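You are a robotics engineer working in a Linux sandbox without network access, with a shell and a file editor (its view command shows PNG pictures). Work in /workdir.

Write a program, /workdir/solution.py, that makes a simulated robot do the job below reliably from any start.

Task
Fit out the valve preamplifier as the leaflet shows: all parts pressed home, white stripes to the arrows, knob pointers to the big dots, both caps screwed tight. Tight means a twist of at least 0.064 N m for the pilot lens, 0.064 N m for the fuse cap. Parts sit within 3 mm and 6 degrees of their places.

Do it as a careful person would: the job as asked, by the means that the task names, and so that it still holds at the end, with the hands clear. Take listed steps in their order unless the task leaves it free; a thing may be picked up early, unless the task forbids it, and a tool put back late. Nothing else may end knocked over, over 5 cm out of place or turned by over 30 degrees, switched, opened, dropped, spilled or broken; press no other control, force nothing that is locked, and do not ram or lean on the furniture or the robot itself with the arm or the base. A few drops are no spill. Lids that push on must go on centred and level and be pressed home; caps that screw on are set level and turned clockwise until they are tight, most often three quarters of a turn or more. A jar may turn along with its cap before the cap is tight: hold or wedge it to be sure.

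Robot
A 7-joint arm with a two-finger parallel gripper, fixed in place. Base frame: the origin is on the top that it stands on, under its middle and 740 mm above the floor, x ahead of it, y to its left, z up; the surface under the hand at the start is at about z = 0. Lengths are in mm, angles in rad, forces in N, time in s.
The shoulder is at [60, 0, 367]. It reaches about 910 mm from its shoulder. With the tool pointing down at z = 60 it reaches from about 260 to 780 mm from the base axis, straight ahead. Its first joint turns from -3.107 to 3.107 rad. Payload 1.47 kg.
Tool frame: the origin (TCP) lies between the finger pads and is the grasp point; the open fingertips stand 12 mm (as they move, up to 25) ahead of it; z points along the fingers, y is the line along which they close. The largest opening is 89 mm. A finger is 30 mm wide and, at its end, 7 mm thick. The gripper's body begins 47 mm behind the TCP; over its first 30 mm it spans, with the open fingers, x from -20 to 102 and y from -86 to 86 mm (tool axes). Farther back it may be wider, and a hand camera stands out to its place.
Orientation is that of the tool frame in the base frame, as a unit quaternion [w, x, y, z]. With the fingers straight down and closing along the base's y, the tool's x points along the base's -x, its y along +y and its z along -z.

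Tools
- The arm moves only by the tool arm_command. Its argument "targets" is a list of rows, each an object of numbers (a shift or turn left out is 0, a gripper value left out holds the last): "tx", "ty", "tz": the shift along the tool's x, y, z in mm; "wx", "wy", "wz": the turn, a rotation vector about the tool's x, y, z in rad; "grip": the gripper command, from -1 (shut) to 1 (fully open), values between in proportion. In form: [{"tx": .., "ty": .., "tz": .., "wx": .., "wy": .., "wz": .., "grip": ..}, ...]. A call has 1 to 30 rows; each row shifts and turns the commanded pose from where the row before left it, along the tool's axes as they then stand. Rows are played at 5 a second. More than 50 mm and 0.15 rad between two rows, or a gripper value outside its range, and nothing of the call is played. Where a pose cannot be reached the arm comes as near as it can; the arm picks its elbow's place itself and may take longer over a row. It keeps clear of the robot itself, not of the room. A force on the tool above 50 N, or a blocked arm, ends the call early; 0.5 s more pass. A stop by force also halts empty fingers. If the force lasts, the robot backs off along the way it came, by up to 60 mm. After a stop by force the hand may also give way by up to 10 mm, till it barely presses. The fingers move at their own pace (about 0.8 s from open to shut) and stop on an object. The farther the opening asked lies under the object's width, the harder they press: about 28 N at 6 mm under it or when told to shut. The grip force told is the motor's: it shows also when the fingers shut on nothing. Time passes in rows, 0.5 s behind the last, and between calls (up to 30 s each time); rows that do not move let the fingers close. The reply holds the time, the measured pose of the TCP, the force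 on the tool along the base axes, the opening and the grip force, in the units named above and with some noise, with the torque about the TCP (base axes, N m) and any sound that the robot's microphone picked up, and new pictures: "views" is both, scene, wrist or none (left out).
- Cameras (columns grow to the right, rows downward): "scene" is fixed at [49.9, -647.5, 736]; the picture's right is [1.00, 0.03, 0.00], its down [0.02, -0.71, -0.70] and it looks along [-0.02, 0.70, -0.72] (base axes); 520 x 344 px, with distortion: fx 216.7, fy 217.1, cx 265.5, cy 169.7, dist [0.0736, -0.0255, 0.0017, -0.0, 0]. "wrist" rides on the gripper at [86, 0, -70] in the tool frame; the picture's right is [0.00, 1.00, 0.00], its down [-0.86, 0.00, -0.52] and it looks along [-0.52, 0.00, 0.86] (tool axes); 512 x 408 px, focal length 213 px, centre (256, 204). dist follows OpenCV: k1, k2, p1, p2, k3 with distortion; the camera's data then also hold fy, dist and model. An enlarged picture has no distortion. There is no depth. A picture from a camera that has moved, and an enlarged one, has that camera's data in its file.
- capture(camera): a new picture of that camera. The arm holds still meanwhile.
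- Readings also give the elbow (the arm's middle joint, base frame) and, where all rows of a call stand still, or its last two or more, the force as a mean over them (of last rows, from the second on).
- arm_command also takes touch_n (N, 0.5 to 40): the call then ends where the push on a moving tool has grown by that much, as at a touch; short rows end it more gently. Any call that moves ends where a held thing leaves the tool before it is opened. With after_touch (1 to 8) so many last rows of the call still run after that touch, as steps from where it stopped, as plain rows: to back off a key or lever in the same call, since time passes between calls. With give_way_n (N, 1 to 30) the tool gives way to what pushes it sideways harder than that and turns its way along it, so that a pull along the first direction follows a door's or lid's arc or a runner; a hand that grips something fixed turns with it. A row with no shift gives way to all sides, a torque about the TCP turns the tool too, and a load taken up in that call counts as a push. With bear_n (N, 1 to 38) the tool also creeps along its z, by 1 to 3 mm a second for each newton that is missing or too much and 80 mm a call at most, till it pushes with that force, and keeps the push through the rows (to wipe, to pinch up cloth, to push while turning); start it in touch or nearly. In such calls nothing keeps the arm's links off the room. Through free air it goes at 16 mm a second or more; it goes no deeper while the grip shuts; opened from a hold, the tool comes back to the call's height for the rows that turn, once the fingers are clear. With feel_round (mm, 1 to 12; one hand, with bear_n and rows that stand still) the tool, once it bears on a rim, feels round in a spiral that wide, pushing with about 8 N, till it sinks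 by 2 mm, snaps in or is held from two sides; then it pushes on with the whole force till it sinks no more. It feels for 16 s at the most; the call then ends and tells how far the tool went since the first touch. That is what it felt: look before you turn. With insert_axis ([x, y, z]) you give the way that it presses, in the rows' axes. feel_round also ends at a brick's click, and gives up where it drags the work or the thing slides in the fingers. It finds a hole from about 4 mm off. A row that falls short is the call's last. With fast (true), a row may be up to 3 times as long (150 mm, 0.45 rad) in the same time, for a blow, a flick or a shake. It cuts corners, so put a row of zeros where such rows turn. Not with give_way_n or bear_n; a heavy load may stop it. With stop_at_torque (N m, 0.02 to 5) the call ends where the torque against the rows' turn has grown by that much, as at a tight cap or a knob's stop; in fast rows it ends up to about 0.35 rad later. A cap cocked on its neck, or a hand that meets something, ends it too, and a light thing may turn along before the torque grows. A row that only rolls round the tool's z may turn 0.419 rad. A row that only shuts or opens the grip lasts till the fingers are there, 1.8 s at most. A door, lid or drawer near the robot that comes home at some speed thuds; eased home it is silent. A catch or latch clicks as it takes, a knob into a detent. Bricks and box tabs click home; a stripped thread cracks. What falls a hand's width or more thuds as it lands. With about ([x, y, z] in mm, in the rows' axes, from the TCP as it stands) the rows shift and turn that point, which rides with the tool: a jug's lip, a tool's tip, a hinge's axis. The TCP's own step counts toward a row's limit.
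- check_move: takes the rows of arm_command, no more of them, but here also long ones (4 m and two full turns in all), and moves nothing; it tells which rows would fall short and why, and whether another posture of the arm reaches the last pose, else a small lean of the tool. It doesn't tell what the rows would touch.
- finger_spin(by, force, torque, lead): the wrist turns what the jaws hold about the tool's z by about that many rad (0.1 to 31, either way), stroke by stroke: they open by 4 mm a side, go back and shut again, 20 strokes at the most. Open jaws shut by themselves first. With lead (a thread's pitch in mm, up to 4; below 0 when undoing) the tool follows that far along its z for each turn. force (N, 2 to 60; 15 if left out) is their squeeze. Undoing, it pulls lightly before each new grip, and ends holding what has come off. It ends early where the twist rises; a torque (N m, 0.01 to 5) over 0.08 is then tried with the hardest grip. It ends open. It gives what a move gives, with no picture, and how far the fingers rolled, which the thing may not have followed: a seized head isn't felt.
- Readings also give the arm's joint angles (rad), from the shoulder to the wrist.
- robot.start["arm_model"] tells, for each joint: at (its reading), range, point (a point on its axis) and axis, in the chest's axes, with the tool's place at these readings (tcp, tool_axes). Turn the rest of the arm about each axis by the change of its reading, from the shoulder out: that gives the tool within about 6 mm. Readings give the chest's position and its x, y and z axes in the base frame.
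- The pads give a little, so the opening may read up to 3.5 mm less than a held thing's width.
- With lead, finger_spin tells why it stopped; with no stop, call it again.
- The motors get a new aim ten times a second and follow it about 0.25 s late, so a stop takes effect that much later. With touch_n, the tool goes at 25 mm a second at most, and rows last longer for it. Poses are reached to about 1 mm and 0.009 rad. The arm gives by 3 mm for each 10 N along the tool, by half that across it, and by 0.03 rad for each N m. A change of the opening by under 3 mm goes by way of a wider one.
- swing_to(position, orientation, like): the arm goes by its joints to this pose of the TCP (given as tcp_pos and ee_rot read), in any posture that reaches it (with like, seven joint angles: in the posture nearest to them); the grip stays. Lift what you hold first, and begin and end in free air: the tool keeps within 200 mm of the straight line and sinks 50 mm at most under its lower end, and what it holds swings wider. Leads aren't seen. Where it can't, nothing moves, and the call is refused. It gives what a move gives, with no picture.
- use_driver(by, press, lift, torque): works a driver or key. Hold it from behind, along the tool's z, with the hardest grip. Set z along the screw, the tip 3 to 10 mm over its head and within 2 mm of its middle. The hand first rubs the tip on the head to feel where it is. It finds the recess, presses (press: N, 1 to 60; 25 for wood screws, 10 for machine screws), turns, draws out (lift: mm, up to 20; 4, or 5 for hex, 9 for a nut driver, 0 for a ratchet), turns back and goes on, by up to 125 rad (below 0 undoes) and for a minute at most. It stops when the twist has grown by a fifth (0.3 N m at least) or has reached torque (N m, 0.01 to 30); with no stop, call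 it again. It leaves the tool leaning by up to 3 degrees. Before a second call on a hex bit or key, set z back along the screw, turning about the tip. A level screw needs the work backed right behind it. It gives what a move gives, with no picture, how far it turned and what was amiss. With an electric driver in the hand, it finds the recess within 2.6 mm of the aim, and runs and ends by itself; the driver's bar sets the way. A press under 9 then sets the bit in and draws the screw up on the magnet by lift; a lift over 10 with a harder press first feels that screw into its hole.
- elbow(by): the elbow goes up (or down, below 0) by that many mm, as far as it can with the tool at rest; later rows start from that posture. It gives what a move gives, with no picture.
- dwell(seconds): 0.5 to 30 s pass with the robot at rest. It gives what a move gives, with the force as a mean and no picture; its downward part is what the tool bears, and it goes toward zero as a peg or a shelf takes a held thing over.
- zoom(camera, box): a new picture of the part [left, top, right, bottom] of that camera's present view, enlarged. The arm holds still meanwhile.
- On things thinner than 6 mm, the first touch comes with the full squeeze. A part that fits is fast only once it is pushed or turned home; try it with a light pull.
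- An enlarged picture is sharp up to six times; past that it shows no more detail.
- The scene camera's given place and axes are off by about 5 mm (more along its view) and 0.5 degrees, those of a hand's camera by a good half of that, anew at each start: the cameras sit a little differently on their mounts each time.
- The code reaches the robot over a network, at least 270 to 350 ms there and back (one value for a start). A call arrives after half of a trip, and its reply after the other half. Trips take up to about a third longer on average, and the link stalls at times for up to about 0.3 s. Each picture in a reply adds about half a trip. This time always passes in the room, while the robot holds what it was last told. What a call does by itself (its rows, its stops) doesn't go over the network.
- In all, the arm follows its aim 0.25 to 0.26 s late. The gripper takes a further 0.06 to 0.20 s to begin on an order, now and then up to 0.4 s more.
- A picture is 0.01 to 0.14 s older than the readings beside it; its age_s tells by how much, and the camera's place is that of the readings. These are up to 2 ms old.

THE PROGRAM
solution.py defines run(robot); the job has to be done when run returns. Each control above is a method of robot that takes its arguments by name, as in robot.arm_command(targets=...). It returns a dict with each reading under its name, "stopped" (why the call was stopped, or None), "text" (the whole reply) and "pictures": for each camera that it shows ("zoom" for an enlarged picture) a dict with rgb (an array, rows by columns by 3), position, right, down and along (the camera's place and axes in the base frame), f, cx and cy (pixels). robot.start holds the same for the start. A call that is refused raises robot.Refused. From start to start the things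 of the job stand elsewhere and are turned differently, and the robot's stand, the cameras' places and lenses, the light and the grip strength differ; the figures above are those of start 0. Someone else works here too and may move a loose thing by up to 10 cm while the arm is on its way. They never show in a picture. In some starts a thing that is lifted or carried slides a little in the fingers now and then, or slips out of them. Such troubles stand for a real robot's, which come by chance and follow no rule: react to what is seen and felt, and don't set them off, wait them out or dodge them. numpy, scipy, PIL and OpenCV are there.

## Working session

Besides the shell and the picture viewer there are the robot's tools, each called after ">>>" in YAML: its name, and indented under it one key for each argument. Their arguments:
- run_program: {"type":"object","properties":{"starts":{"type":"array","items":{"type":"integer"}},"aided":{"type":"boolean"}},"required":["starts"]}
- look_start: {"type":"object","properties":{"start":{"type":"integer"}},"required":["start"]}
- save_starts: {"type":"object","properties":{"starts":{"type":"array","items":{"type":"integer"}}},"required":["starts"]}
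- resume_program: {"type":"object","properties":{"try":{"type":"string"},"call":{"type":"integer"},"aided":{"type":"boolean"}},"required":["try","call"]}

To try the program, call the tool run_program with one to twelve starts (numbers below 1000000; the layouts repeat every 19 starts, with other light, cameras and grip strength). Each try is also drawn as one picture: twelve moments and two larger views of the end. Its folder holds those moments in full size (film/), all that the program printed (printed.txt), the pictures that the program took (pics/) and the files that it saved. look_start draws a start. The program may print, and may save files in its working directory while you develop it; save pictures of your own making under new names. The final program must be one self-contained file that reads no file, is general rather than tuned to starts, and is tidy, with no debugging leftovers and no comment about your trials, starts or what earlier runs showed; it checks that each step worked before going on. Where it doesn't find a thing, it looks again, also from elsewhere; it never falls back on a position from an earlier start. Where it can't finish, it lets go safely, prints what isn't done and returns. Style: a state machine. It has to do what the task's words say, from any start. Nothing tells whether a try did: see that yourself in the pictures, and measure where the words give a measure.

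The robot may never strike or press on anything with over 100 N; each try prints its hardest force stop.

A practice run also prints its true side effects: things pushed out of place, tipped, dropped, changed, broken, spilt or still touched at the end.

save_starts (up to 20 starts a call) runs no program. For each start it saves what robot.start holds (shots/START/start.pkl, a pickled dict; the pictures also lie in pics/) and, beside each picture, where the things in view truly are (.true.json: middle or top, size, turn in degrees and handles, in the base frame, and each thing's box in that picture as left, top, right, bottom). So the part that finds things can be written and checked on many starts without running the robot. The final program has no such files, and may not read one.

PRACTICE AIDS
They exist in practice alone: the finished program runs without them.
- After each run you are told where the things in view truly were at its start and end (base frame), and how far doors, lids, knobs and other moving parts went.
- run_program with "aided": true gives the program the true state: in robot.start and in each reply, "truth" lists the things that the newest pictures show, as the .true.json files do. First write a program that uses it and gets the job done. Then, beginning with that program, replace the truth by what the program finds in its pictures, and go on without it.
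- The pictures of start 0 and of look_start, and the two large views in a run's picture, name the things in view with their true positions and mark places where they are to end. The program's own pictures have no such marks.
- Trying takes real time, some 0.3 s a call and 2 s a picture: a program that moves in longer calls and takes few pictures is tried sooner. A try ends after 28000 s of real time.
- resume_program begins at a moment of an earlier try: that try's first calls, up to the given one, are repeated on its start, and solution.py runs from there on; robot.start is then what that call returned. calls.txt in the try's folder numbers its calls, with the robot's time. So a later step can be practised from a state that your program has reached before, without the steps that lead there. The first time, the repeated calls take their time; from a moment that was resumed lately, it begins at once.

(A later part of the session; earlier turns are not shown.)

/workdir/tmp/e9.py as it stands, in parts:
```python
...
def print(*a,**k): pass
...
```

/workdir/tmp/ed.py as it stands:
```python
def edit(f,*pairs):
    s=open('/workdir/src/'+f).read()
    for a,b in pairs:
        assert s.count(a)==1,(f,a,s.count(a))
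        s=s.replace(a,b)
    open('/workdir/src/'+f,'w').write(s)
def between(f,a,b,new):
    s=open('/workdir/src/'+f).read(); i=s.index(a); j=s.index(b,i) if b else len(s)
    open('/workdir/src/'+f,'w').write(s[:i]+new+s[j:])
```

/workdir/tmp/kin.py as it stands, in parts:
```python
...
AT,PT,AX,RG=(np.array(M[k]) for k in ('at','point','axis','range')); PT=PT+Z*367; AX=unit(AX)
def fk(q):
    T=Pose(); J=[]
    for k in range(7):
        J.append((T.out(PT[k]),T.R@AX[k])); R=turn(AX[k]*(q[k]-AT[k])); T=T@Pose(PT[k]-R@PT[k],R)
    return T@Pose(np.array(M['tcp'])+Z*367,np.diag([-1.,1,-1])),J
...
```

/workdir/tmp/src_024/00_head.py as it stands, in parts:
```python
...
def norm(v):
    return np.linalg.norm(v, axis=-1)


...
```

```bash
cd /workdir; f=runs/024_start74/debug.txt; sed -n '7,177p;237,250p' $f | grep -v "^ straighten\|^ take miss\|^ still" | cut -c1-200 | sed 's/ trim.*put/ put/; s/^\( identify[^:]*: [^)]*)[^)]*)\).*/\1/'
```

```text
== left power valve t 135
 identify power valve [445. 470.  18.] 0.32: [('power valve', '0.31', '0.66'), ('power valve', '0.30', '0.69')
 study power valve [445.1 468.8  18.5] [ 0.49 -0.87  0.02] mark 0.70 views 2 TRUE[-0.1  0.2  0.5] tilt 90/89
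 plan 3.4 [552.  -1.  18.] slant 75 gap 7.0 w 36.8
 identify power valve [445. 469.  19.] 0.30: [('power valve', '0.22', '0.37'), ('fuse cap', '0.22', '0.35')
 study power valve [428.2 481.9  18.5] [-0.59  0.8   0.08] mark 0.00 views 5 TRUE[-12.2  18.1   0.5] tilt 90/85
 no plan; take cost 1.0
 no push among 0
== left power valve t 240
 identify power valve [428. 482.  19.] 0.22: [('power valve', '0.37', '0.66'), ('power valve', '0.21', '0.52')
 study power valve [415.2 500.   18.6] [ 0.58 -0.82  0.01] mark 0.87 views 2 TRUE[0.8 0.  0.4] tilt 90/89
 plan 2.2 seat slant 60 gap 7.0 w 36.8
 fixture 0.77 [ 0.4 -0.3 -0. ] in hand: 0.48/0.48 [ 1.   1.  -0.1] share 0.57 moved [-0.1  0.   0.3] 0.6 mark 3.8 0.73 TRUE[-1.7  1.5 -1.8] tilt 4/1 yaw -0.1
 put [ 0.8  0.5 15.3] [0.2 0.  0.6] False felt [ 1.5  1.  14.7] [ 1.2 -1.5  9.9] False None
put: the power valve did not go in
 recover [ 10. 404. 155.] [ 1.2 -1.5  9.9] 36.0 None [0.283, 0.323, 1.063, 2.707, 2.114, 0.682, 0.082] TRUE[-2.   3.6 -0.8] tilt 8/0 yaw 0.0
 replan 1.8 [202. 615.   6.]
 fixture 0.92 [ 1.   0.1 -0. ] in hand: 0.49/0.34 [ 3.   1.  -0.1] share 0.20 SLID? 0.64 moved [-2.1  0.   9.5] 6.8 mark 0.0 0.76 TRUE[ 1.2  0.2 -0.7] tilt 7/7 yaw 0.2
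 put [ 0.2 -0.2  0.3] [0.3 0.5 1.2] False
== left power valve t 341
 identify power valve [202. 615.  59.] 0.37: [('power valve', '0.37', '0.67'), ('power valve', '0.37', '0.67')
 study power valve [203.1 615.   59.4] [-0. -0.  1.] mark 0.62 views 2 TRUE[-0.1  0.  -0.4] tilt 0/0 yaw -0.6
 plan 0.0 seat slant 0 gap 7.0 w 36.8
 fixture 0.88 [ 0.2 -0.1 -0. ] in hand: 0.65/0.65 [ 0.    0.   -0.05] share 0.50 moved [ 0.1 -0.  -0. ] 0.1 mark 0.0 0.00 TRUE[ 0.4  0.2 -1. ] tilt 0/0 yaw 3.7
 put [-0.2 -0.1  1.5] [0.5 0.5 0.3] True
 seated: share 0.74 [ 0.1 -0.   0.5] mark 0.0 0.00 TRUE[-0.4 -0.   0. ] tilt 0/0 yaw 2.8
 seated: share 0.76 [ 0.  -0.   0.3] mark 3.2 0.70 TRUE[-0.4 -0.   0. ] tilt 0/0 yaw 2.8
 seated: share 0.73 [-0.  -0.   0.3] mark 3.2 0.81 TRUE[-0.4 -0.   0. ] tilt 0/0 yaw 2.8
== right power valve t 404
 identify power valve [268. 560.  19.] 0.29: [('power valve', '0.37', '0.70'), ('power valve', '0.37', '0.69')
 study power valve [267.7 560.1  18.7] [ 1.   -0.01  0.01] mark 0.83 views 2 TRUE[-0.7 -0.1 -0.7] tilt 90/89
 no plan; take cost inf
 neighbour pre valve
 identify pre valve [343. 569.  20.] 0.24: [('pre valve', '0.29', '0.59'), ('pre valve', '0.19', '0.39')
 study pre valve [340.7 567.2  24.2] [-0.7   0.59  0.4 ] mark 0.00 views 5 TRUE[ 0.3 -0.2 -0.2] tilt 68/67
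 plan 4.3 [523. -85.  16.] slant 75 gap 7.0 w 31.6
 in hand: 0.67/0.67 [0. 0. 0.] share 0.51 moved [-0.  0. -0.] 0.1 mark 0.0 0.00 TRUE[-0.5  0.2 -1.1] tilt 92/90
 put [-0.1 -0.2  0.4] [-0.4  0.4  0.6] False
== right power valve t 485
 identify power valve [268. 560.  19.] 0.37: [('power valve', '0.40', '0.78'), ('power valve', '0.40', '0.77')
 study power valve [267.4 559.8  18.4] [ 1.   -0.01  0.01] mark 0.75 views 2 TRUE[-0.4  0.2 -0.4] tilt 90/89
 plan 4.9 [-71. 636.  18.] slant 75 gap 7.0 w 36.8
 in hand: 0.67/0.67 [-2.  0.  0.] share 0.52 moved [-0.1  0.  -0.1] 0.2 mark 0.8 0.42 TRUE[-0.4 -0.3 -1.1] tilt 91/89
 put [0.1 2.  1.6] [-0.1 -0.1 -0.3] False
== right power valve t 537
 identify power valve [-18. 642.  18.] 0.40: [('power valve', '0.46', '0.77'), ('power valve', '0.43', '0.72')
 study power valve [-17.7 641.7  18.6] [0.99 0.13 0.01] mark 0.87 views 2 TRUE[-0.3  0.3 -0.6] tilt 90/89
 plan 2.4 [338. 616.   6.] slant 45 gap 7.0 w 36.8
 fixture 0.92 [-0.8 -0.2 -0. ] in hand: 0.79/0.79 [ 0.    1.   -0.05] share 0.87 moved [-0.   0.   0.1] 0.2 mark 0.0 0.00 TRUE[-0.4  0.2 -0.5] tilt 1/0 yaw -0.6
 put [ 0.4  1.2 -0.4] [-0.3  0.2  0.1] False
== rectifier t 588
 identify rectifier [484. 682.  46.] 0.36: [('rectifier', '0.45', '0.52'), ('rectifier', '0.45', '0.55')
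 study rectifier [482.8 680.8  46.8] [-0. -0.  1.] mark 0.00 views 5 TRUE[0.2 0.2 0.2] tilt 0/0 yaw 17.0
 plan 1.7 [201. 675.   7.] slant 30 gap 7.0 w 28
 fixture 0.93 [-0.7 -0.4  0. ] in hand: 0.65/0.65 [1. 0. 0.] share 0.56 moved [-0. -0.  0.] 0.2 mark 0.0 0.00 TRUE[ 0.1  0.4 -3.8] tilt 1/0 yaw 17.8
 put [0.1 0.8 3.5] [-1.   1.3  0.8] False felt [0.4 0.5 3.3] [0.3 0.8 0.9] False stopped in row 8: the force on the tool changed by as 
== rectifier t 664
 identify rectifier [201. 675.  53.] 0.45: [('rectifier', '0.40', '0.59'), ('rectifier', '0.40', '0.59')
 study rectifier [201.9 675.5  53. ] [ 0. -0.  1.] mark 0.41 views 2 TRUE[0.1 0.5 0. ] tilt 0/0 yaw 1.0
 plan 0.1 seat slant 15 gap 7.0 w 28
 fixture 0.90 [-0.2  0.1  0. ] in hand: 0.67/0.67 [-1.  0.  0.] share 0.78 moved [-0.2  0.  -0.1] 0.1 mark 0.0 0.00 TRUE[ 0.2  0.1 -0.4] tilt 0/0 yaw 1.8
 put [-0.5  0.   0.4] [ 1.1  0.2 -2.7] True
 seated: share 0.77 [0.1 0.1 1.6] mark 0.0 0.00 TRUE[ 0.2 -0.1  0.5] tilt 0/0 yaw 1.8
 seated: share 0.73 [0.1 0.2 0.7] mark 1.4 0.72 TRUE[ 0.2 -0.1  0.5] tilt 0/0 yaw 1.8
== right power valve t 722
 identify power valve [338. 616.  59.] 0.46: [('power valve', '0.38', '0.71'), ('power valve', '0.38', '0.71')
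 study power valve [338.1 616.2  59. ] [0. 0. 1.] mark 0.64 views 4 TRUE[-0.1 -0.2 -0. ] tilt 0/0 yaw 0.0
 plan 0.0 seat slant 0 gap 7.0 w 36.8
 fixture 0.94 [ 0.2 -0.1 -0. ] in hand: 0.63/0.63 [0. 0. 0.] share 0.70 moved [-0.1 -0.  -0. ] 0.1 mark 0.0 0.00 TRUE[-0.8  0.4  0. ] tilt 0/0 yaw -0.4
 put [0.2 0.  0.3] [-0.1 -0.5  0.1] True
 seated: share 0.76 [0.1 0.1 0.6] mark 0.0 0.00 TRUE[-0.6  0.4  0. ] tilt 0/0 yaw -0.2
 seated: share 0.76 [-0.2  0.1  0.6] mark 0.0 0.71 TRUE[-0.6  0.4  0. ] tilt 0/0 yaw -0.2
== left pre valve t 796
 identify pre valve [546. -54.  16.] 0.29: [('pre valve', '0.22', '0.60'), ('pre valve', '0.22', '0.60')
 study pre valve [545.6 -54.1  16.1] [ 0.59  0.8  -0.06] mark 0.31 views 2 TRUE[ 0.4  0.1 -1.1] tilt 93/93
 plan 3.2 [522. -96.  16.] slant 90 gap 7.0 w 28
 in hand: 0.61/0.46 [3.   0.   0.05] share 0.15 SLID? 0.39 moved [-0.1 -0.   6. ] 3.2 mark 0.0 0.00 TRUE[1.9 2.  0.7] tilt 86/87
 put [-0.2 -0.  -0.9] [ 0.3 -0.1  0.3] False
== left pre valve t 846
 identify pre valve [546. -66.  16.] 0.22: [('pre valve', '0.26', '0.62'), ('pre valve', '0.26', '0.58')
 study pre valve [546.3 -61.3  15.3] [ 0.62  0.79 -0.05] mark 0.00 views 5 TRUE[-0.3  0.3 -0.3] tilt 93/93
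 plan 4.4 [546. -66.   0.] slant 60 gap 7.0 w 31.6
 in hand: 0.80/0.76 [3. 0. 0.] share 0.80 moved [-0.1  0.  -0.2] 0.2 mark 0.0 0.00 TRUE[-0.3  0.6 -0.2] tilt 0/0 yaw 45.6
 put [0.6 0.6 0.1] [-0.1  0.3  0.4] False
== left pre valve t 912
 identify pre valve [546. -66.  39.] 0.26: [('pre valve', '0.41', '0.68'), ('pre valve', '0.40', '0.67')
 study pre valve [546.2 -65.8  38.6] [-0.  0.  1.] mark 0.00 views 5 TRUE[-0.2 -0.2  0.4] tilt 0/0 yaw 5.0
 plan 1.2 [202. 615.   6.] slant 0 gap 7.0 w 28
 fixture 1.00 [ 1.   0.4 -0. ] in hand: 0.64/0.63 [-1.   -1.   -0.05] share 0.52 moved [ 0. -0.  0.] 0.1 mark 0.5 0.67 TRUE[ 0.5 -0.3 -0.3] tilt 0/0 yaw 0.7
 put [ 0.7  0.7 -0.4] [-0.4  0.  -0.3] False
== left pre valve t 1001
 identify pre valve [202. 615.  45.] 0.41: [('pre valve', '0.37', '0.75'), ('pre valve', '0.37', '0.75')
 study pre valve [201.8 615.5  44.9] [ 0. -0.  1.] mark 0.62 views 2 TRUE[0.2 0.5 0.1] tilt 0/0 yaw -0.1
 plan 0.0 seat slant 0 gap 7.0 w 28
 fixture 0.96 [-0.3 -0.1  0. ] in hand: 0.62/0.61 [-2.   -1.   -0.05] share 0.55 moved [-0.1  0.  -0.1] 0.2 mark 0.0 0.00 TRUE[ 0.2  0.6 -0.4] tilt 0/0 yaw -7.2
 put [-0.1 -0.5  0.3] [-1.8  2.  -0.2] True
 seated: share 0.88 [0.1 0.1 0.5] mark 0.0 0.00 TRUE[-0.3 -0.3  0.5] tilt 0/0 yaw -7.2
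 seated: share 0.82 [0.1 0.1 0.4] mark 8.5 0.65 TRUE[-0.3 -0.3  0.5] tilt 0/0 yaw -7.2
 seated: share 0.77 [0.  0.  0.8] mark 8.6 0.74 TRUE[-0.3 -0.3  0.5] tilt 0/0 yaw -7.2
the left pre valve does not sit right
 identify pre valve [ 74. 368.  94.] 1.00: [('pre valve', '0.29', '0.75'), ('fuse', '0.18', '0.57')
 study pre valve [ 74.1 368.3  94.8] [-0. -0.  1.] mark 0.00 views 5 TRUE[-0.1 -0.3  0.2] tilt 0/0 yaw -84.0
 plan 1.2 [202. 615.   6.] slant 0 gap 7.0 w 28
 fixture 0.99 [ 1.1  0.4 -0. ] in hand: 0.64/0.64 [-1.    0.   -0.05] share 0.55 moved [-0.  0. -0.] 0.0 mark 0.0 0.00 TRUE[0.3 0.1 0.1] tilt 0/0 yaw -84.1
 put [-1.1 -0.3 -0.3] [-0.6 -0.4  0.3] False
== middle pre valve t 1141
 identify pre valve [202. 615.  45.] 0.29: [('pre valve', '0.37', '0.69'), ('pre valve', '0.37', '0.69')
 study pre valve [200.6 614.6  44.9] [-0.  0.  1.] mark 0.47 views 2 TRUE[0.4 0.4 0.1] tilt 0/0 yaw 3.0
 plan 0.0 seat slant 0 gap 7.0 w 28
 fixture 0.93 [-0.3 -0.1 -0. ] in hand: 0.53/0.53 [0. 1. 0.] share 0.52 moved [-0.1  0.  -0.1] 0.1 mark 0.0 0.00 TRUE[-0.2  0.4 -0.3] tilt 0/1 yaw 2.4
 put [-0.  -0.2  0.6] [-1.1  0.   0.3] True
 seated: share 0.87 [ 0.  -0.   0.8] mark 0.0 0.00 TRUE[-0.6  0.1  0.5] tilt 0/0 yaw 2.8
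 seated: share 0.84 [ 0.1 -0.1  0.4] mark 2.4 0.65 TRUE[-0.6  0.1  0.5] tilt 0/0 yaw 2.8
== right pre valve t 1204
 identify pre valve [ 77. 561.  38.] 0.51: [('pre valve', '0.47', '0.77'), ('pre valve', '0.46', '0.77')
 study pre valve [ 77.1 560.9  38.6] [0. 0. 1.] mark 0.77 views 4 TRUE[-0.1  0.1  0.4] tilt 0/0 yaw 0.3
 plan 0.0 seat slant 0 gap 7.0 w 28
 fixture 0.91 [-0.2 -0.3 -0. ] in hand: 0.65/0.64 [-2.  0.  0.] share 0.53 moved [-0.3 -0.  -0.2] 0.3 mark 0.0 0.00 TRUE[0.2 0.4 1.3] tilt 0/1 yaw 4.8
 put [ 0.5 -0.4 12.4] [-0.5  0.6 -0.5] False felt [ 0.2 -0.7  0.1] [-1.4  0.2 -0.4] True stopped in row 3: it sank and bears again, or 
 seated: share 0.89 [-0.   0.   0.5] mark 0.0 0.00 TRUE[0.1 0.5 0.5] tilt 0/0 yaw 4.8
 seated: share 0.87 [ 0.1 -0.2  0.2] mark 4.8 0.65 TRUE[0.1 0.5 0.5] tilt 0/0 yaw 4.8
 seated: share 0.80 [ 0.1 -0.1  0.2] mark 4.5 0.73 TRUE[0.1 0.5 0.5] tilt 0/0 yaw 4.8
the right pre valve does not sit right
 identify pre valve [199. 398.  95.] 1.00: [('pre valve', '0.25', '0.79'), ('lens', '0.17', '0.50')
 study pre valve [198.7 397.9  94.4] [0. 0. 1.] mark 0.33 views 2 TRUE[0.3 0.1 0.6] tilt 0/0 yaw 0.3
 plan 0.1 seat slant 0 gap 7.0 w 28
 fixture 0.90 [ 0.  -0.1 -0. ] in hand: 0.66/0.66 [ 0.    1.   -0.05] share 0.42 moved [-0.2  0.  -0.2] 0.3 mark 0.0 0.00 TRUE[0.2 0.1 0.4] tilt 0/0 yaw 0.6
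 put [-0.1  0.1 -0.1] [0.6 1.5 1.4] True
 seated: share 0.91 [-0.1 -0.   0.6] mark 0.0 0.00 TRUE[0.1 0.5 0.5] tilt 0/0 yaw 0.8
 seated: share 0.87 [ 0.1 -0.1  0.2] mark 0.1 0.66 TRUE[0.1 0.5 0.5] tilt 0/0 yaw 0.8
== gain knob t 1691
 identify black knob [361. -25.  10.] 0.65: [('black knob', '0.51', '0.58'), ('black knob', '0.51', '0.57')
 study black knob [360.5 -24.3  10.2] [ 0. -0.  1.] mark 0.87 views 2 TRUE[-0.5 -0.7 -0.2] tilt 0/0 yaw 0.5
 plan 0.3 seat slant 0 gap 7.0 w 22
 fixture 0.95 [ 0.  -0.1  0. ] in hand: 0.52/0.15 [ 6.  -1.  -0.1] share 0.22 SLID? 0.59 moved [-0.7 -0.   6.2] 6.0 mark 0.0 0.00 TRUE[ 0.5 -0.6 -1.3] tilt 1/6 yaw -2.9
carry: the black knob has shifted in the fingers
 recover [ 75. 294. 118.] [ 0.5 -0.1 -0.5] 21.6 None [1.222, -0.072, 0.316, 2.88, 0.084, 0.325, -0.625] TRUE[ 0.5 -0.6 -1.3] tilt 1/6 yaw -2.9
 replan 0.2 seat
 fixture 0.95 [-0.2 -0.1  0. ] in hand: 0.58/0.58 [-1.  0.  0.] share 0.72 moved [0.2 0.  0.2] 0.0 mark 0.0 0.00 TRUE[-0.  -0.  -0.8] tilt 7/0 yaw -2.4
 put [-0.4  0.7  0.5] [ 1.5 -1.   1.4] True
 seated: share 0.90 [-0.1 -0.   0.2] mark 2.5 0.77 TRUE[-0.2 -0.3 -0.3] tilt 0/0 yaw -3.2
```

```bash
cd /workdir; f=runs/024_start74/debug.txt; sed -n '281,345p' $f | grep -v "^ take miss\|^ still" | cut -c1-230 | sed 's/ trim.*put/ put/; s/^\( identify[^:]*: [^)]*)[^)]*)\).*/\1/' | head -50; grep -n "finger_spin" runs/024_start74/texts.txt | cut -c1-520
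```

```text
== bulb t 1912
 identify bulb [343. 228.  14.] 0.46: [('bulb', '0.32', '0.59'), ('bulb', '0.30', '0.61')
 study bulb [343.6 228.1  14. ] [-0. -0.  1.] mark 1.00 views 2 TRUE[-111.6  102.9   52. ] tilt 0/0
 plan 0.6 seat slant 0 gap 7.0 w 11.0
 fixture 0.87 [-0.1 -0.   0. ] in hand: 0.48/0.48 [-1.  0.  0.] share 0.31 moved [-0.1  0.  -0.1] 0.0 mark 0.0 0.00 TRUE[ 52.4  11.4 -36.1] tilt 0/0
 put [ 0.2  0.2 -0.9] [-3.2 -0.8  2.5] False felt [ 0.1  0.4 -1.1] [-0.1 -0.4  0.4] False stopped in row 3: the force on the tool changed by as much as was asked; th
 pressed [-0.3  0.5 -0.5] [ 0.4 -0.9  3.1]
 seated: share 0.88 [-0.  -0.  -0.5] mark 0.0 1.00 TRUE[52.4 12.  -2.5] tilt 0/0
== fuse t 1963
 straighten [0.808, -0.45, 1.033, 2.859, 0.686, 0.644, 1.431] -> [1.452, -0.333, 0.044, 2.168, 0.01, 1.309, 1.129]
 identify fuse [186. 191.  16.] 0.25: [('fuse', '0.25', '0.81'), ('fuse', '0.19', '0.81')
 study fuse [186.2 191.7  16. ] [ 0. -0.  1.] mark 1.00 views 2 TRUE[-0.2 -0.7 -0. ] tilt 0/0
 plan 0.6 seat slant 15 gap 7.0 w 6
 fixture 0.77 [-0.2 -0.1  0. ] in hand: 0.54/0.54 [-1.    0.   -0.05] share 0.47 moved [-0. -0. -0.] 0.0 mark 0.0 0.00 TRUE[-0.2  0.1  0.8] tilt 0/0
 put [ 0.  -0.9  0. ] [-0.5  0.3  0.6] False
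 pressed [-0.7 -0.  -0.1] [0.6 1.1 1.2]
 seated: share 0.88 [-0.1 -0.1 -0.3] mark 0.0 1.00 TRUE[ 0.5 -0.6 -0. ] tilt 0/0
== pilot lens t 2023
 identify lens [371. -80.  16.] 0.55: [('lens', '0.41', '0.63'), ('lens', '0.41', '0.64')
 study lens [370.4 -79.2  16. ] [-0.  0.  1.] mark 1.00 views 2 
 plan 1.4 [ 546. -114.    0.] slant 0 gap 7.0 w 24.8
 in hand: 0.81/0.78 [-2.  0.  0.] share 0.28 moved [-0.3 -0.  -0.3] 0.2 mark 0.0 0.00 
 put [ 0.3 -0.4  0.5] [-0.8 -0.2  0.1] False
== pilot lens t 2070
 straighten [0.717, 0.918, -0.993, 2.037, 1.091, 0.85, 1.337] -> [-0.229, -0.337, -0.003, 2.169, -0.002, 1.307, 1.14]
 identify lens [ 546. -114.   16.] 0.41: [('lens', '0.47', '0.57'), ('lens', '0.46', '0.59')
 study lens [ 545.5 -113.4   16.1] [0. 0. 1.] mark 1.00 views 2 
 plan 1.8 seat slant 0 gap 7.0 w 24.8
 fixture 0.92 [-0.4  0.3  0. ] in hand: 0.70/0.63 [-3.  0.  0.] share 0.23 moved [-0.1 -0.  -0.1] 0.0 mark 0.0 0.00 
 put [ 0.4 -0.7 -0.6] [-0.2  0.7 -0.7] False
 spin [  2.2 -19.4  -0.5] 4.887 the arm was blocked (hand on something outside); the commanded pose is now the measured one
 spin [  2.8 -18.8  -0.1] 4.887 the arm was blocked (hand on something outside); the commanded pose is now the measured one
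 spin [ 10.5 -19.5  -2. ] 9.425 None
Traceback (most recent call last):
  File "solution.py", line 2436, in run
    try: job.run()
         ~~~~~~~^^
  File "solution.py", line 2034, in run
    state = getattr(self, "on_" + state.name.lower())()
  File "solution.py", line 2310, in on_tighten
    arm.call("finger_spin", by=-min(rolled + 4, 30), lead=-THREAD_PITCH, force=30)
    ~~~~~~~~^^^^^^^^^^^^^^^^^^^^^^^^^^^^^^^^^^^^^^^^^^^^^^^^^^^^^^^^^^^^^^^^^^^^^^
  File "solution.py", line 245, in call
    self.reply = getattr(self.robot, control)(**arguments)
                 ~~~~~~~~~~~~~~~~~~~~~~~~~~~~^^^^^^^^^^^^^
  File "solution.py", line 2427, in f
    if time.time()-s.t0>3900: raise RuntimeError('watchdog')
                              ^^^^^^^^^^^^^^^^^^^^^^^^^^^^^^
RuntimeError: watchdog

1172:1172 finger_spin 2183.4 [24.1, 262.5, 96.4] [-0.9, 0.5, 0.1] 38.2 [0.574, -0.087, 1.241, 2.955, 0.346, 0.236, -1.77] | stops so far: 1 stopped: the arm was blocked (hand on something outside); the commanded pose is now the measured one fingers rolled: 4.887 strokes: 8
1173:1173 finger_spin 2186.6 [24.7, 263.1, 96.8] [-0.6, -0.1, -0.1] 37.1 [0.572, -0.087, 1.239, 2.953, 0.342, 0.236, -1.768] | stops so far: 2 stopped: the arm was blocked (hand on something outside); the commanded pose is now the measured one fingers rolled: 0.0 strokes: 0
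1174:1174 finger_spin 2247.7 [32.4, 262.4, 94.9] [-0.5, 0.5, -0.1] 37.1 [0.805, -0.051, 0.93, 2.967, 0.192, 0.211, -2.032] | stops so far: 2 fingers rolled: 4.538 strokes: 8
```

```bash
cd /workdir; sed -n '1150,1174p' runs/024_start74/texts.txt | cut -c1-260; cat tmp/kin.py | head -60; ls runs/024_start74/film | head -30
```

```text
1150 check_move None None None None None | every row is in reach
1151 arm_command 2085.5 [531.0, 9.7, 126.8] [0.1, 0.3, -0.2] 88.9 [0.255, 0.424, -0.122, 2.115, -0.401, 0.773, 0.682] | joints allow a turn about the tool's z of: [3.316, -4.014]
1152 zoom None None None None None | 3.07 times; it has an f, cx and cy of its own
1153 check_move None None None None None | every row is in reach
1154 arm_command 2094.1 [544.3, -113.0, 74.8] [-0.2, 1.0, -0.3] 38.6 [-0.548, 0.567, 0.304, 2.119, -0.347, 0.496, -1.503] | joints allow a turn about the tool's z of: [5.585, -2.094]
1155 zoom None None None None None | 3.60 times; it has an f, cx and cy of its own
1156 arm_command 2095.9 [545.2, -113.8, 74.4] [0.1, 0.6, 0.0] 38.6 [-0.55, 0.576, 0.307, 2.105, -0.342, 0.515, -1.508] | joints allow a turn about the tool's z of: [5.585, -1.92]
1157 arm_command 2097.6 [545.6, -112.8, 54.0] [0.5, 0.2, -0.1] 38.6 [-0.527, 0.625, 0.278, 2.1, -0.372, 0.459, -1.484] | joints allow a turn about the tool's z of: [5.585, -2.094]
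1158 arm_command 2099.1 [546.4, -115.0, 38.7] [0.0, -0.5, 0.6] 38.6 [-0.515, 0.668, 0.257, 2.084, -0.387, 0.431, -1.475] | joints allow a turn about the tool's z of: [5.585, -1.92]
1159 arm_command 2100.1 [544.2, -113.0, 33.7] [0.7, 0.0, 0.4] 38.6 [-0.518, 0.679, 0.26, 2.084, -0.389, 0.426, -1.485] | joints allow a turn about the tool's z of: [5.585, -2.094]
1160 arm_command 2101.1 [545.8, -113.4, 35.0] [-0.2, -0.1, 0.8] 38.6 [-0.517, 0.679, 0.26, 2.079, -0.384, 0.431, -1.478] | joints allow a turn about the tool's z of: [5.585, -2.094]
1161 arm_command 2102.6 [546.0, -113.3, 34.8] [-0.5, 0.4, 1.1] 24.9 [-0.517, 0.679, 0.26, 2.079, -0.384, 0.431, -1.478] | joints allow a turn about the tool's z of: [5.585, -2.094]
1162 zoom None None None None None | 2.98 times; it has an f, cx and cy of its own
1163 arm_command 2104.7 [545.2, -113.7, 65.1] [-0.4, -0.2, 0.4] 24.9 [-0.55, 0.599, 0.3, 2.103, -0.353, 0.489, -1.504] | joints allow a turn about the tool's z of: [5.585, -2.094]
1164 arm_command 2110.9 [24.2, 285.5, 140.8] [0.2, 0.1, 0.4] 24.9 [0.682, -0.386, 1.171, 2.852, 0.696, 0.56, 1.62] | joints allow a turn about the tool's z of: [0.0, -5.061]
1165 zoom None None None None None | 1.00 times; it has an f, cx and cy of its own
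1166 arm_command 2112.6 [20.7, 281.8, 136.9] [0.3, -0.2, -0.7] 24.9 [0.693, -0.377, 1.185, 2.862, 0.71, 0.543, 1.627] | joints allow a turn about the tool's z of: [0.0, -5.061]
1167 zoom None None None None None | 2.98 times; it has an f, cx and cy of its own
1168 arm_command 2114.4 [22.5, 281.4, 125.3] [-0.7, -0.4, -0.4] 24.9 [0.621, -0.3, 1.244, 2.868, 0.679, 0.469, 1.639] | joints allow a turn about the tool's z of: [0.0, -5.061]
1169 arm_command 2115.5 [20.9, 281.8, 121.5] [0.0, 0.1, -0.5] 24.9 [0.588, -0.276, 1.286, 2.869, 0.656, 0.44, 1.663] | joints allow a turn about the tool's z of: [0.0, -5.061]
1170 arm_command 2116.5 [21.8, 281.7, 119.9] [0.2, 1.2, 0.3] 24.9 [0.572, -0.265, 1.297, 2.871, 0.648, 0.428, 1.667] | joints allow a turn about the tool's z of: [0.0, -5.061]
1171 arm_command 2121.0 [22.3, 281.2, 96.3] [-0.2, 0.7, -0.7] 24.9 [-0.003, -0.063, 1.782, 2.902, 0.258, 0.23, 1.936] | joints allow a turn about the tool's z of: [0.0, -5.061] stopped in row 18: the force on the tool changed by as much as was asked; the comma
1172 finger_spin 2183.4 [24.1, 262.5, 96.4] [-0.9, 0.5, 0.1] 38.2 [0.574, -0.087, 1.241, 2.955, 0.346, 0.236, -1.77] | stops so far: 1 stopped: the arm was blocked (hand on something outside); the commanded pose is now the measured one fingers rolled: 4.887 st
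1173 finger_spin 2186.6 [24.7, 263.1, 96.8] [-0.6, -0.1, -0.1] 37.1 [0.572, -0.087, 1.239, 2.953, 0.342, 0.236, -1.768] | stops so far: 2 stopped: the arm was blocked (hand on something outside); the commanded pose is now the measured one fingers rolled: 0.0 s
1174 finger_spin 2247.7 [32.4, 262.4, 94.9] [-0.5, 0.5, -0.1] 37.1 [0.805, -0.051, 0.93, 2.967, 0.192, 0.211, -2.032] | stops so far: 2 fingers rolled: 4.538 strokes: 8
from ds import *
M=pickle.load(open('/workdir/shots/0/start.pkl','rb'))['arm_model']
AT,PT,AX,RG=(np.array(M[k]) for k in ('at','point','axis','range')); PT=PT+Z*367; AX=unit(AX)
def fk(q):
    T=Pose(); J=[]
    for k in range(7):
        J.append((T.out(PT[k]),T.R@AX[k])); R=turn(AX[k]*(q[k]-AT[k])); T=T@Pose(PT[k]-R@PT[k],R)
    return T@Pose(np.array(M['tcp'])+Z*367,np.diag([-1.,1,-1])),J
def step(q,goal,n=8):
    for _ in range(n):
        T,J=fk(q); e=np.r_[(goal.p-T.p)/300,rotvec_of(goal.R@T.R.T)]
        A=np.array([np.r_[np.cross(a,T.p-p)/300,a] for p,a in J]).T
        q=np.clip(q+A.T@np.linalg.solve(A@A.T+1e-4*np.eye(6),e),RG[:,0],RG[:,1])
    return q,fk(q)[0].gap(goal)
if __name__=='__main__':
    r=np.random.default_rng(0); n=0
    while n<25:
        q=np.array([r.uniform(-1,1),r.uniform(-.5,1.7),0,r.uniform(0,3.1),r.uniform(-1.5,1.5),r.uniform(-.3,2.5),r.uniform(-3,3)]); T,J=fk(q)
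        if not(0<T.p[2]<300 and T.R[2,2]<-.4): continue
        n+=1; m=joint_room(T.p,T.R); sp=norm(J[4][0]-SHOULDER)
        print(q[[1,3,4,5,6]],'r %.0f'%stretch(T.p),'span %.0f %.0f'%(sp,m[1]*50+135),'bend %.2f %.2f'%(np.sin(q[5]),m[3]*.3+.25),'roll %.2f %.2f %.2f'%(np.pi-abs(q[6]),m[4]*.6+.35,np.pi-abs(wrist_parts(T.p,T.R)[0]-np.pi)))
00_0s.png
01_35s.png
02_120s.png
03_205s.png
04_362s.png
05_503s.png
06_773s.png
07_1075s.png
08_1323s.png
09_1553s.png
10_1915s.png
11_2248s.png
```

View /workdir/runs/024_start74/film.png

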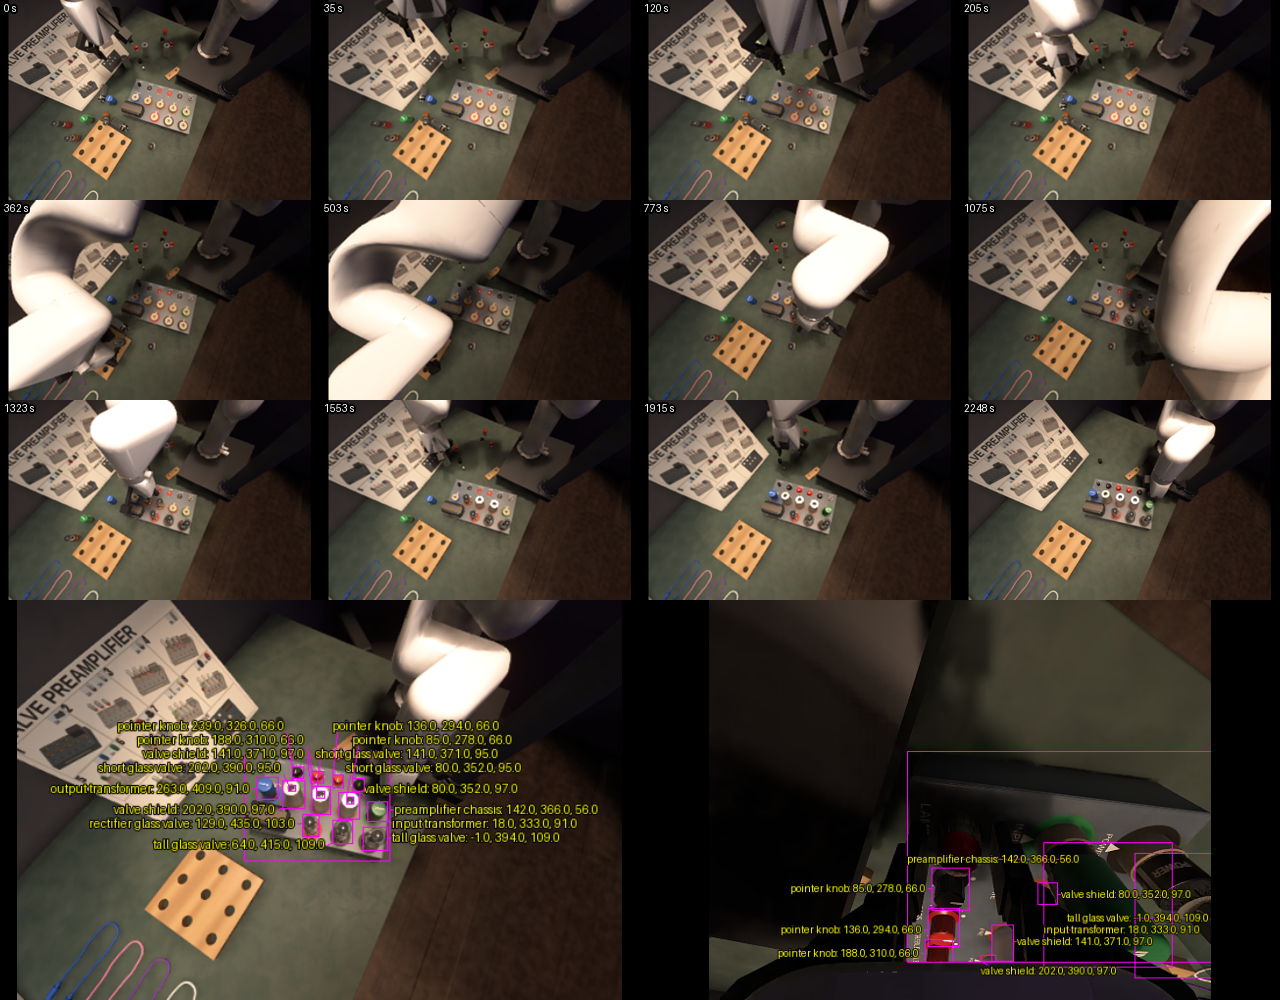

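```bash
cd /workdir; export OMP_NUM_THREADS=1 OPENBLAS_NUM_THREADS=1; ls -t tmp/e*.py | head -3; ls runs | grep "^02[23]"; cat $(ls -t tmp/e*.py | grep -v ed.py | head -1) | tail -40; cat runs/023*/printed.txt | cut -c1-220 | head -40; cd tmp; python3 -c "
from kin import *
print(RG)"; grep -n -B3 -A8 "\-3.054" ../runs/024_start66/texts.txt | cut -c1-250 | head -30
```

```text
tmp/e10.py
tmp/ed1.py
tmp/ed.py
022_start3
023_start31


def run(robot):
    arm=Arm(robot)
    def say(tag):
        t=arm.reply['text']; extra=[l for l in t.split('\n') if not l.startswith(('t:','tcp_pos','ee_rot','ft_force','moment','width','grip_force','joint angles','elbow','chest','mean force'))]
        print(tag,arm.pose.p.round(),'r%.0f'%stretch(arm.pose.p),'tilt %.1f'%(angle_between(arm.pose.R[:,2],-Z)/DEG),np.round(arm.reply['joint angles'],2).tolist(),np.round(arm.reply['elbow']),' '.join(extra)[:230])
    def at(r,side,z,roll): return Pose(SHOULDER*vec(1,1,0)+r*level(side)+z*Z,wrist_axes(side,roll,0*Z))
    def swing(rest,like):
        x,y,z,w=Rotation.from_matrix(rest.R).as_quat()
        try: arm.call('swing_to',position=rest.p.tolist(),orientation=[w,x,y,z],like=like); say('swing')
        except robot.Refused as e: print('refused',e)
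    arm.grip(30)
    for flip,r,side,roll in ((0,158,.355,np.pi/2),(1,158,.355,1.2),(1,158,.355,-1.2),(0,199,-.79,np.pi/2),(0,208,.93,4.7)):
        print('---',flip,r,side,roll)
        roll%=2*np.pi
        rest=at(340,side,330,roll)
        arm.follow([arm.pose.shifted(Z*(330-arm.pose.p[2]))]); 
        if not flip: swing(rest,[side,-0.3,0,2.1,0,1.3,np.pi-roll])
        else:
            s=np.sign(np.pi-roll); swing(rest,[side,0,0,2.2,2.8*s,-1.0,-wrap(roll)])
        arm.follow([at(300,side,220,roll)]); say('300')
        for rr in (240,200,r):
            if rr>=r: arm.follow([at(rr,side,220,roll)],20.); say('in')
        for z in (170,128):
            arm.follow([at(r,side,z,roll)],10.); say('down')
        print('check',robot.check_move(targets=arm.rows([at(r,side,93,roll)]))['text'][:300])
        if norm(arm.pose.p-at(r,side,128,roll).p)<4:
            arm.call('finger_spin',by=4.0,force=10); say('spin'); arm.grip(30)
        arm.follow([arm.pose.shifted(Z*90)],20.); arm.follow([at(320,side,260,wrist_parts(arm.pose.p,arm.pose.R)[0])],30.); say('out')
--- 0 158 0.355 1.5707963267948966
swing [379. 118. 330.] r340 tilt 0.1 [0.05, -0.46, 0.27, 2.46, 0.13, 1.13, 1.46] [-25.  10. 650.] 
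300 [341. 101. 221.] r299 tilt 0.0 [0.07, -0.44, 0.29, 2.78, 0.17, 0.8, 1.43] [-24.   8. 654.] joints allow a turn about the tool's z of: [2.094, -5.411]
in [285.  85. 219.] r240 tilt 0.2 [0.15, -0.72, 0.24, 2.96, 0.2, 0.89, 1.42] [-94. -13. 619.] joints allow a turn about the tool's z of: [1.92, -5.585]
in [248.  71. 220.] r201 tilt 0.2 [0.18, -0.96, 0.22, 3.06, 0.21, 1.04, 1.42] [-148.  -25.  578.] joints allow a turn about the tool's z of: [1.571, -5.585]
in [209.  54. 220.] r159 tilt 0.1 [0.05, -1.35, 0.38, 3.16, 0.39, 1.32, 1.26] [-214.    5.  480.] joints allow a turn about the tool's z of: [0.175, -4.189]
down [209.  54. 220.] r159 tilt 0.2 [0.05, -1.34, 0.38, 3.16, 0.39, 1.32, 1.26] [-215.    4.  480.] out of reach, approached as far as the arm can: row 1 (row 1: the arm would meet the robot's body; short by 10.0 mm and 
down [209.  54. 220.] r159 tilt 0.2 [0.05, -1.34, 0.38, 3.16, 0.39, 1.32, 1.26] [-215.    4.  480.] out of reach, approached as far as the arm can: row 1 (row 1: the arm would meet the robot's body; short by 9.0 mm and 0
check would fall short: row 1, 2, 3 (row 1: the arm would meet the robot's body; short by 41.0 mm and 0.0 rad; another posture of the arm reaches the last pose)
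out [362. 114. 257.] r322 tilt 0.2 [-0.22, -0.48, 0.57, 2.64, 0.31, 0.94, 1.32] [-27.  50. 645.] joints allow a turn about the tool's z of: [2.094, -5.411]
--- 1 158 0.355 1.2
swing [378. 119. 330.] r340 tilt 0.2 [-0.54, 0.12, 0.97, 1.95, 3.03, -1.13, -1.08] [138.   4. 654.] 
300 [344. 101. 218.] r302 tilt 0.2 [-0.52, 0.16, 0.94, 2.26, 2.96, -0.79, -1.02] [149.  -4. 651.] joints allow a turn about the tool's z of: [4.189, -3.142]
in [282.  86. 222.] r238 tilt 0.2 [-1.6, 0.24, 2.11, 2.5, 2.84, -0.78, -0.82] [104. -48. 659.] joints allow a turn about the tool's z of: [4.014, -3.316]
in [249.  71. 220.] r202 tilt 0.4 [-1.7, 0.38, 2.29, 2.64, 2.74, -0.81, -0.65] [ 89. -81. 651.] joints allow a turn about the tool's z of: [4.014, -3.316]
in [208.  54. 220.] r157 tilt 0.3 [-1.83, 0.56, 2.47, 2.79, 2.7, -0.86, -0.54] [  60. -124.  638.] joints allow a turn about the tool's z of: [0.175, 0.0]
down [208.  54. 169.] r158 tilt 0.3 [-1.77, 0.38, 2.34, 2.84, 2.68, -0.62, -0.56] [ 82. -79. 653.] joints allow a turn about the tool's z of: [0.698, -0.175]
down [208.  55. 130.] r158 tilt 0.3 [-1.72, 0.14, 2.21, 2.84, 2.84, -0.41, -0.77] [100. -17. 662.] joints allow a turn about the tool's z of: [0.524, 0.0]
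check would fall short: row 1 (row 1: the arm would meet the robot's body; short by 36.0 mm and 0.0 rad; another posture of the arm reaches the last pose)
spin [207.  55. 130.] r157 tilt 0.5 [-1.74, 0.16, 2.24, 2.85, 2.81, -0.4, -0.74] [ 99. -20. 662.] fingers rolled: 0.0 strokes: 0 stopped: the jaws are shut, and hold nothing
out [360. 111. 263.] r320 tilt 0.2 [-0.84, 0.28, 1.38, 2.15, 2.81, -0.96, -0.83] [156. -34. 646.] joints allow a turn about the tool's z of: [4.014, -2.967]
--- 1 158 0.355 -1.2
swing [379. 118. 330.] r340 tilt 0.2 [1.24, 0.13, -0.96, 1.94, -3.03, -1.13, 1.07] [124.  50. 654.] 
300 [340. 102. 222.] r298 tilt 0.2 [1.29, 0.14, -1.01, 2.27, -2.97, -0.8, 1.0] [122.  54. 655.] joints allow a turn about the tool's z of: [3.142, -4.014]
in [285.  85. 218.] r241 tilt 0.4 [2.26, 0.24, -2.03, 2.5, -2.84, -0.77, 0.84] [ 68.  67. 658.] joints allow a turn about the tool's z of: [3.316, -4.014]
in [248.  70. 220.] r201 tilt 0.2 [2.41, 0.4, -2.28, 2.64, -2.72, -0.82, 0.63] [ 23.  88. 649.] joints allow a turn about the tool's z of: [3.316, -4.014]
in [209.  55. 219.] r159 tilt 0.2 [2.48, 0.58, -2.44, 2.79, -2.66, -0.87, 0.48] [-16. 104. 636.] joints allow a turn about the tool's z of: [1.396, -0.698]
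down [208.  56. 170.] r158 tilt 0.1 [2.42, 0.41, -2.32, 2.85, -2.63, -0.65, 0.48] [ 20.  85. 652.] joints allow a turn about the tool's z of: [3.491, -0.873]
down [208.  54. 130.] r157 tilt 0.3 [2.22, 0.23, -2.07, 2.86, -2.67, -0.43, 0.55] [ 72.  58. 658.] joints allow a turn about the tool's z of: [3.491, -0.698]
check every row is in reach
spin [208.  54. 130.] r157 tilt 0.3 [2.22, 0.23, -2.07, 2.86, -2.67, -0.43, 0.55] [ 69.  62. 658.] fingers rolled: 0.0 strokes: 0 stopped: the jaws are shut, and hold nothing
out [360. 111. 258.] r320 tilt 0.4 [1.57, 0.39, -1.47, 2.17, -2.67, -0.99, 0.67] [111. 114. 638.] joints allow a turn about the tool's z of: [3.142, -4.014]
--- 0 199 -0.79 1.5707963267948966
swing [ 299. -241.  330.] r340 tilt 0.1 [-1.13, -0.47, 0.3, 2.46, 0.15, 1.14, 1.44] [ 38.  85. 650.] 
300 [ 271. -213.  218.] r299 tilt 0.3 [-1.09, -0.44, 0.32, 2.78, 0.19, 0.79, 1.43] [ 37.  77. 653.] joints allow a turn about the tool's z of: [2.269, -5.411]
in [ 230. -172.  222.] r241 tilt 0.5 [-1.03, -0.73, 0.26, 2.96, 0.23, 0.9, 1.39] [ -9. 141. 618.] joints allow a turn about the tool's z of: [2.443, -5.585]
in [ 201. -143.  219.] r200 tilt 0.2 [-1.32, -1.09, 0.63, 3.04, 0.6, 1.17, 1.1] [ 29. 242. 536.] joints allow a turn about the tool's z of: [0.698, 0.0]
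in [ 200. -141.  221.] r199 tilt 0.2 [-1.31, -1.11, 0.62, 3.04, 0.6, 1.18, 1.11] [ 29. 243. 535.] joints allow a turn about the tool's z of: [0.698, 0.0]
down [ 200. -140.  208.] r198 tilt 0.3 [-1.3, -1.07, 0.65, 3.07, 0.63, 1.13, 1.11] [ 26. 237. 542.] out of reach, approached as far as the arm can: row 2 (row 2: the arm would meet the robot's body; short by 5.0 mm and 0
down [ 200. -140.  208.] r198 tilt 0.2 [-1.3, -1.08, 0.65, 3.07, 0.63, 1.13, 1.11] [ 28. 240. 544.] out of reach, approached as far as the arm can: row 1 (row 1: the arm would meet the robot's body; short by 9.0 mm and 0
[[-3.05  3.05]
 [-2.02  2.06]
 [-3.05  3.05]
 [-0.05  3.16]
 [-3.05  3.05]
 [-1.66  3.11]
 [-3.05  3.05]]
943-943 arm_command 1687.2 [200.6, -144.5, 135.3] [-1.2, -0.7, 0.6] 12.9 [-1.487, -0.377, 0.698, 2.958, 0.51, 0.791, 0.042] | joints allow a turn about the tool's z of: [2.443, -3.316]
944-944 arm_command 1688.2 [200.7, -144.5, 135.1] [-0.1, -0.2, -0.6] 12.9 [-1.489, -0.375, 0.7, 2.957, 0.508, 0.791, 0.044] | joints allow a turn about the tool's z of: [2.443, -3.316]
945-945 arm_command 1693.7 [271.5, -213.9, 330.6] [-0.5, 1.0, 0.2] 0.0 [-0.988, -0.604, 0.166, 2.564, 0.105, 1.178, -1.667] | joints allow a turn about the tool's z of: [5.934, -2.793]
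946:946 swing_to 1698.6 [271.2, -213.1, 330.0] [0.5, 0.7, -0.2] 0.0 [-1.744, -0.101, 0.89, 2.101, -3.054, -1.103, 1.468] | 
947-947 arm_command 1701.7 [200.2, -141.7, 140.9] [-1.0, 1.4, 0.7] 0.0 [-2.477, -0.44, 1.401, 2.766, -2.334, -0.621, 0.562] | joints allow a turn about the tool's z of: [2.967, -4.363]
948-948 arm_command 1703.0 [199.9, -140.5, 130.7] [0.4, 0.3, 0.1] 0.0 [-2.522, -0.41, 1.459, 2.782, -2.309, -0.565, 0.536] | joints allow a turn about the tool's z of: [2.967, -4.363]
949-949 arm_command 1704.1 [199.9, -141.0, 124.2] [0.8, -0.7, -0.2] 0.0 [-2.581, -0.398, 1.518, 2.784, -2.292, -0.541, 0.517] | joints allow a turn about the tool's z of: [2.967, -4.363]
950-950 arm_command 1707.0 [199.9, -140.3, 110.4] [-0.1, 0.2, 0.4] 0.0 [-2.728, -0.38, 1.66, 2.793, -2.234, -0.49, 0.45] | joints allow a turn about the tool's z of: [2.967, -4.014] stopped in row 11: the force on the tool changed by as much as was a
951-951 arm_command 1708.5 [200.2, -140.9, 160.0] [-0.2, 0.7, -0.1] 0.0 [-2.354, -0.503, 1.272, 2.758, -2.363, -0.709, 0.592] | joints allow a turn about the tool's z of: [2.967, -4.538]
952-952 arm_command 1710.1 [200.3, -140.8, 160.2] [-0.5, 0.2, 0.1] 50.0 [-2.356, -0.503, 1.274, 2.756, -2.363, -0.709, 0.592] | joints allow a turn about the tool's z of: [2.967, -4.538]
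953-953 zoom None None None None None | 4.23 times; it has an f, cx and cy of its own
954-954 arm_command 1713.2 [270.3, -212.4, 331.3] [0.4, 0.3, 0.0] 50.0 [-2.485, -0.613, 1.236, 2.152, -2.543, -1.276, 0.845] | joints allow a turn about the tool's z of: [2.618, -4.538]
```

```bash
cd /workdir/tmp; export OMP_NUM_THREADS=1 OPENBLAS_NUM_THREADS=1; cat > t57.py <<'E'
from kin import *
def path(a,b):
    a,b=np.array(a),np.array(b); P=np.array([fk(a+(b-a)*t)[0].p for t in np.linspace(0,1,21)]); print(P[::2].round().T, 'sink',min(P[0,2],P[-1,2])-P[:,2].min(),'off',norm(P-P[0]).max())
path([-0.988, -0.604, 0.166, 2.564, 0.105, 1.178, -1.667],[-1.744, -0.101, 0.89, 2.101, -3.054, -1.103, 1.468])
path([-0.648, -0.609, -0.119, 2.574, -0.077, 1.169, -1.552],[-1.744, -0.101, 0.89, 2.101, -3.054, -1.103, 1.468])
path([-0.22, -0.48, 0.57, 2.64, 0.31, 0.94, 1.32],[-0.54, 0.12, 0.97, 1.95, 3.03, -1.13, -1.08])
E
python3 t57.py; grep -n "swing_to" ../runs/024_start66/calls.txt | tail -12 | cut -c1-300
```

```text
[[ 271.  275.  305.  357.  418.  468.  492.  480.  432.  358.  271.]
 [-214. -300. -360. -387. -381. -349. -303. -256. -221. -207. -213.]
 [ 331.  364.  411.  452.  472.  465.  433.  390.  349.  326.  330.]] sink 5.6507801597496154 off 273.8143085041793
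[[ 271.  285.  320.  371.  428.  473.  492.  477.  428.  355.  271.]
 [-212. -299. -354. -375. -364. -332. -289. -248. -219. -207. -213.]
 [ 330.  369.  421.  464.  483.  472.  437.  391.  349.  327.  330.]] sink 4.99412827474265 off 274.4929305917414
[[363. 427. 488. 540. 576. 590. 581. 549. 499. 439. 378.]
 [114. 165. 188. 182. 153. 111.  72.  47.  47.  73. 117.]
 [258. 289. 331. 371. 399. 407. 395. 368. 340. 323. 330.]] sink 0.0 off 271.8270556557191
562:562 1068.6 s swing_to
736:736 1366.7 s swing_to
803:803 1466.7 s swing_to
833:833 1514.5 s swing_to
946:946 1698.6 s swing_to
955:955 1718.5 s swing_to
960:960 1730.5 s swing_to
968:968 1747.8 s swing_to
1038:1038 1936.5 s swing_to
1081:1081 2003.6 s swing_to
1086:1086 2011.6 s swing_to
1091:1091 2019.8 s swing_to
```

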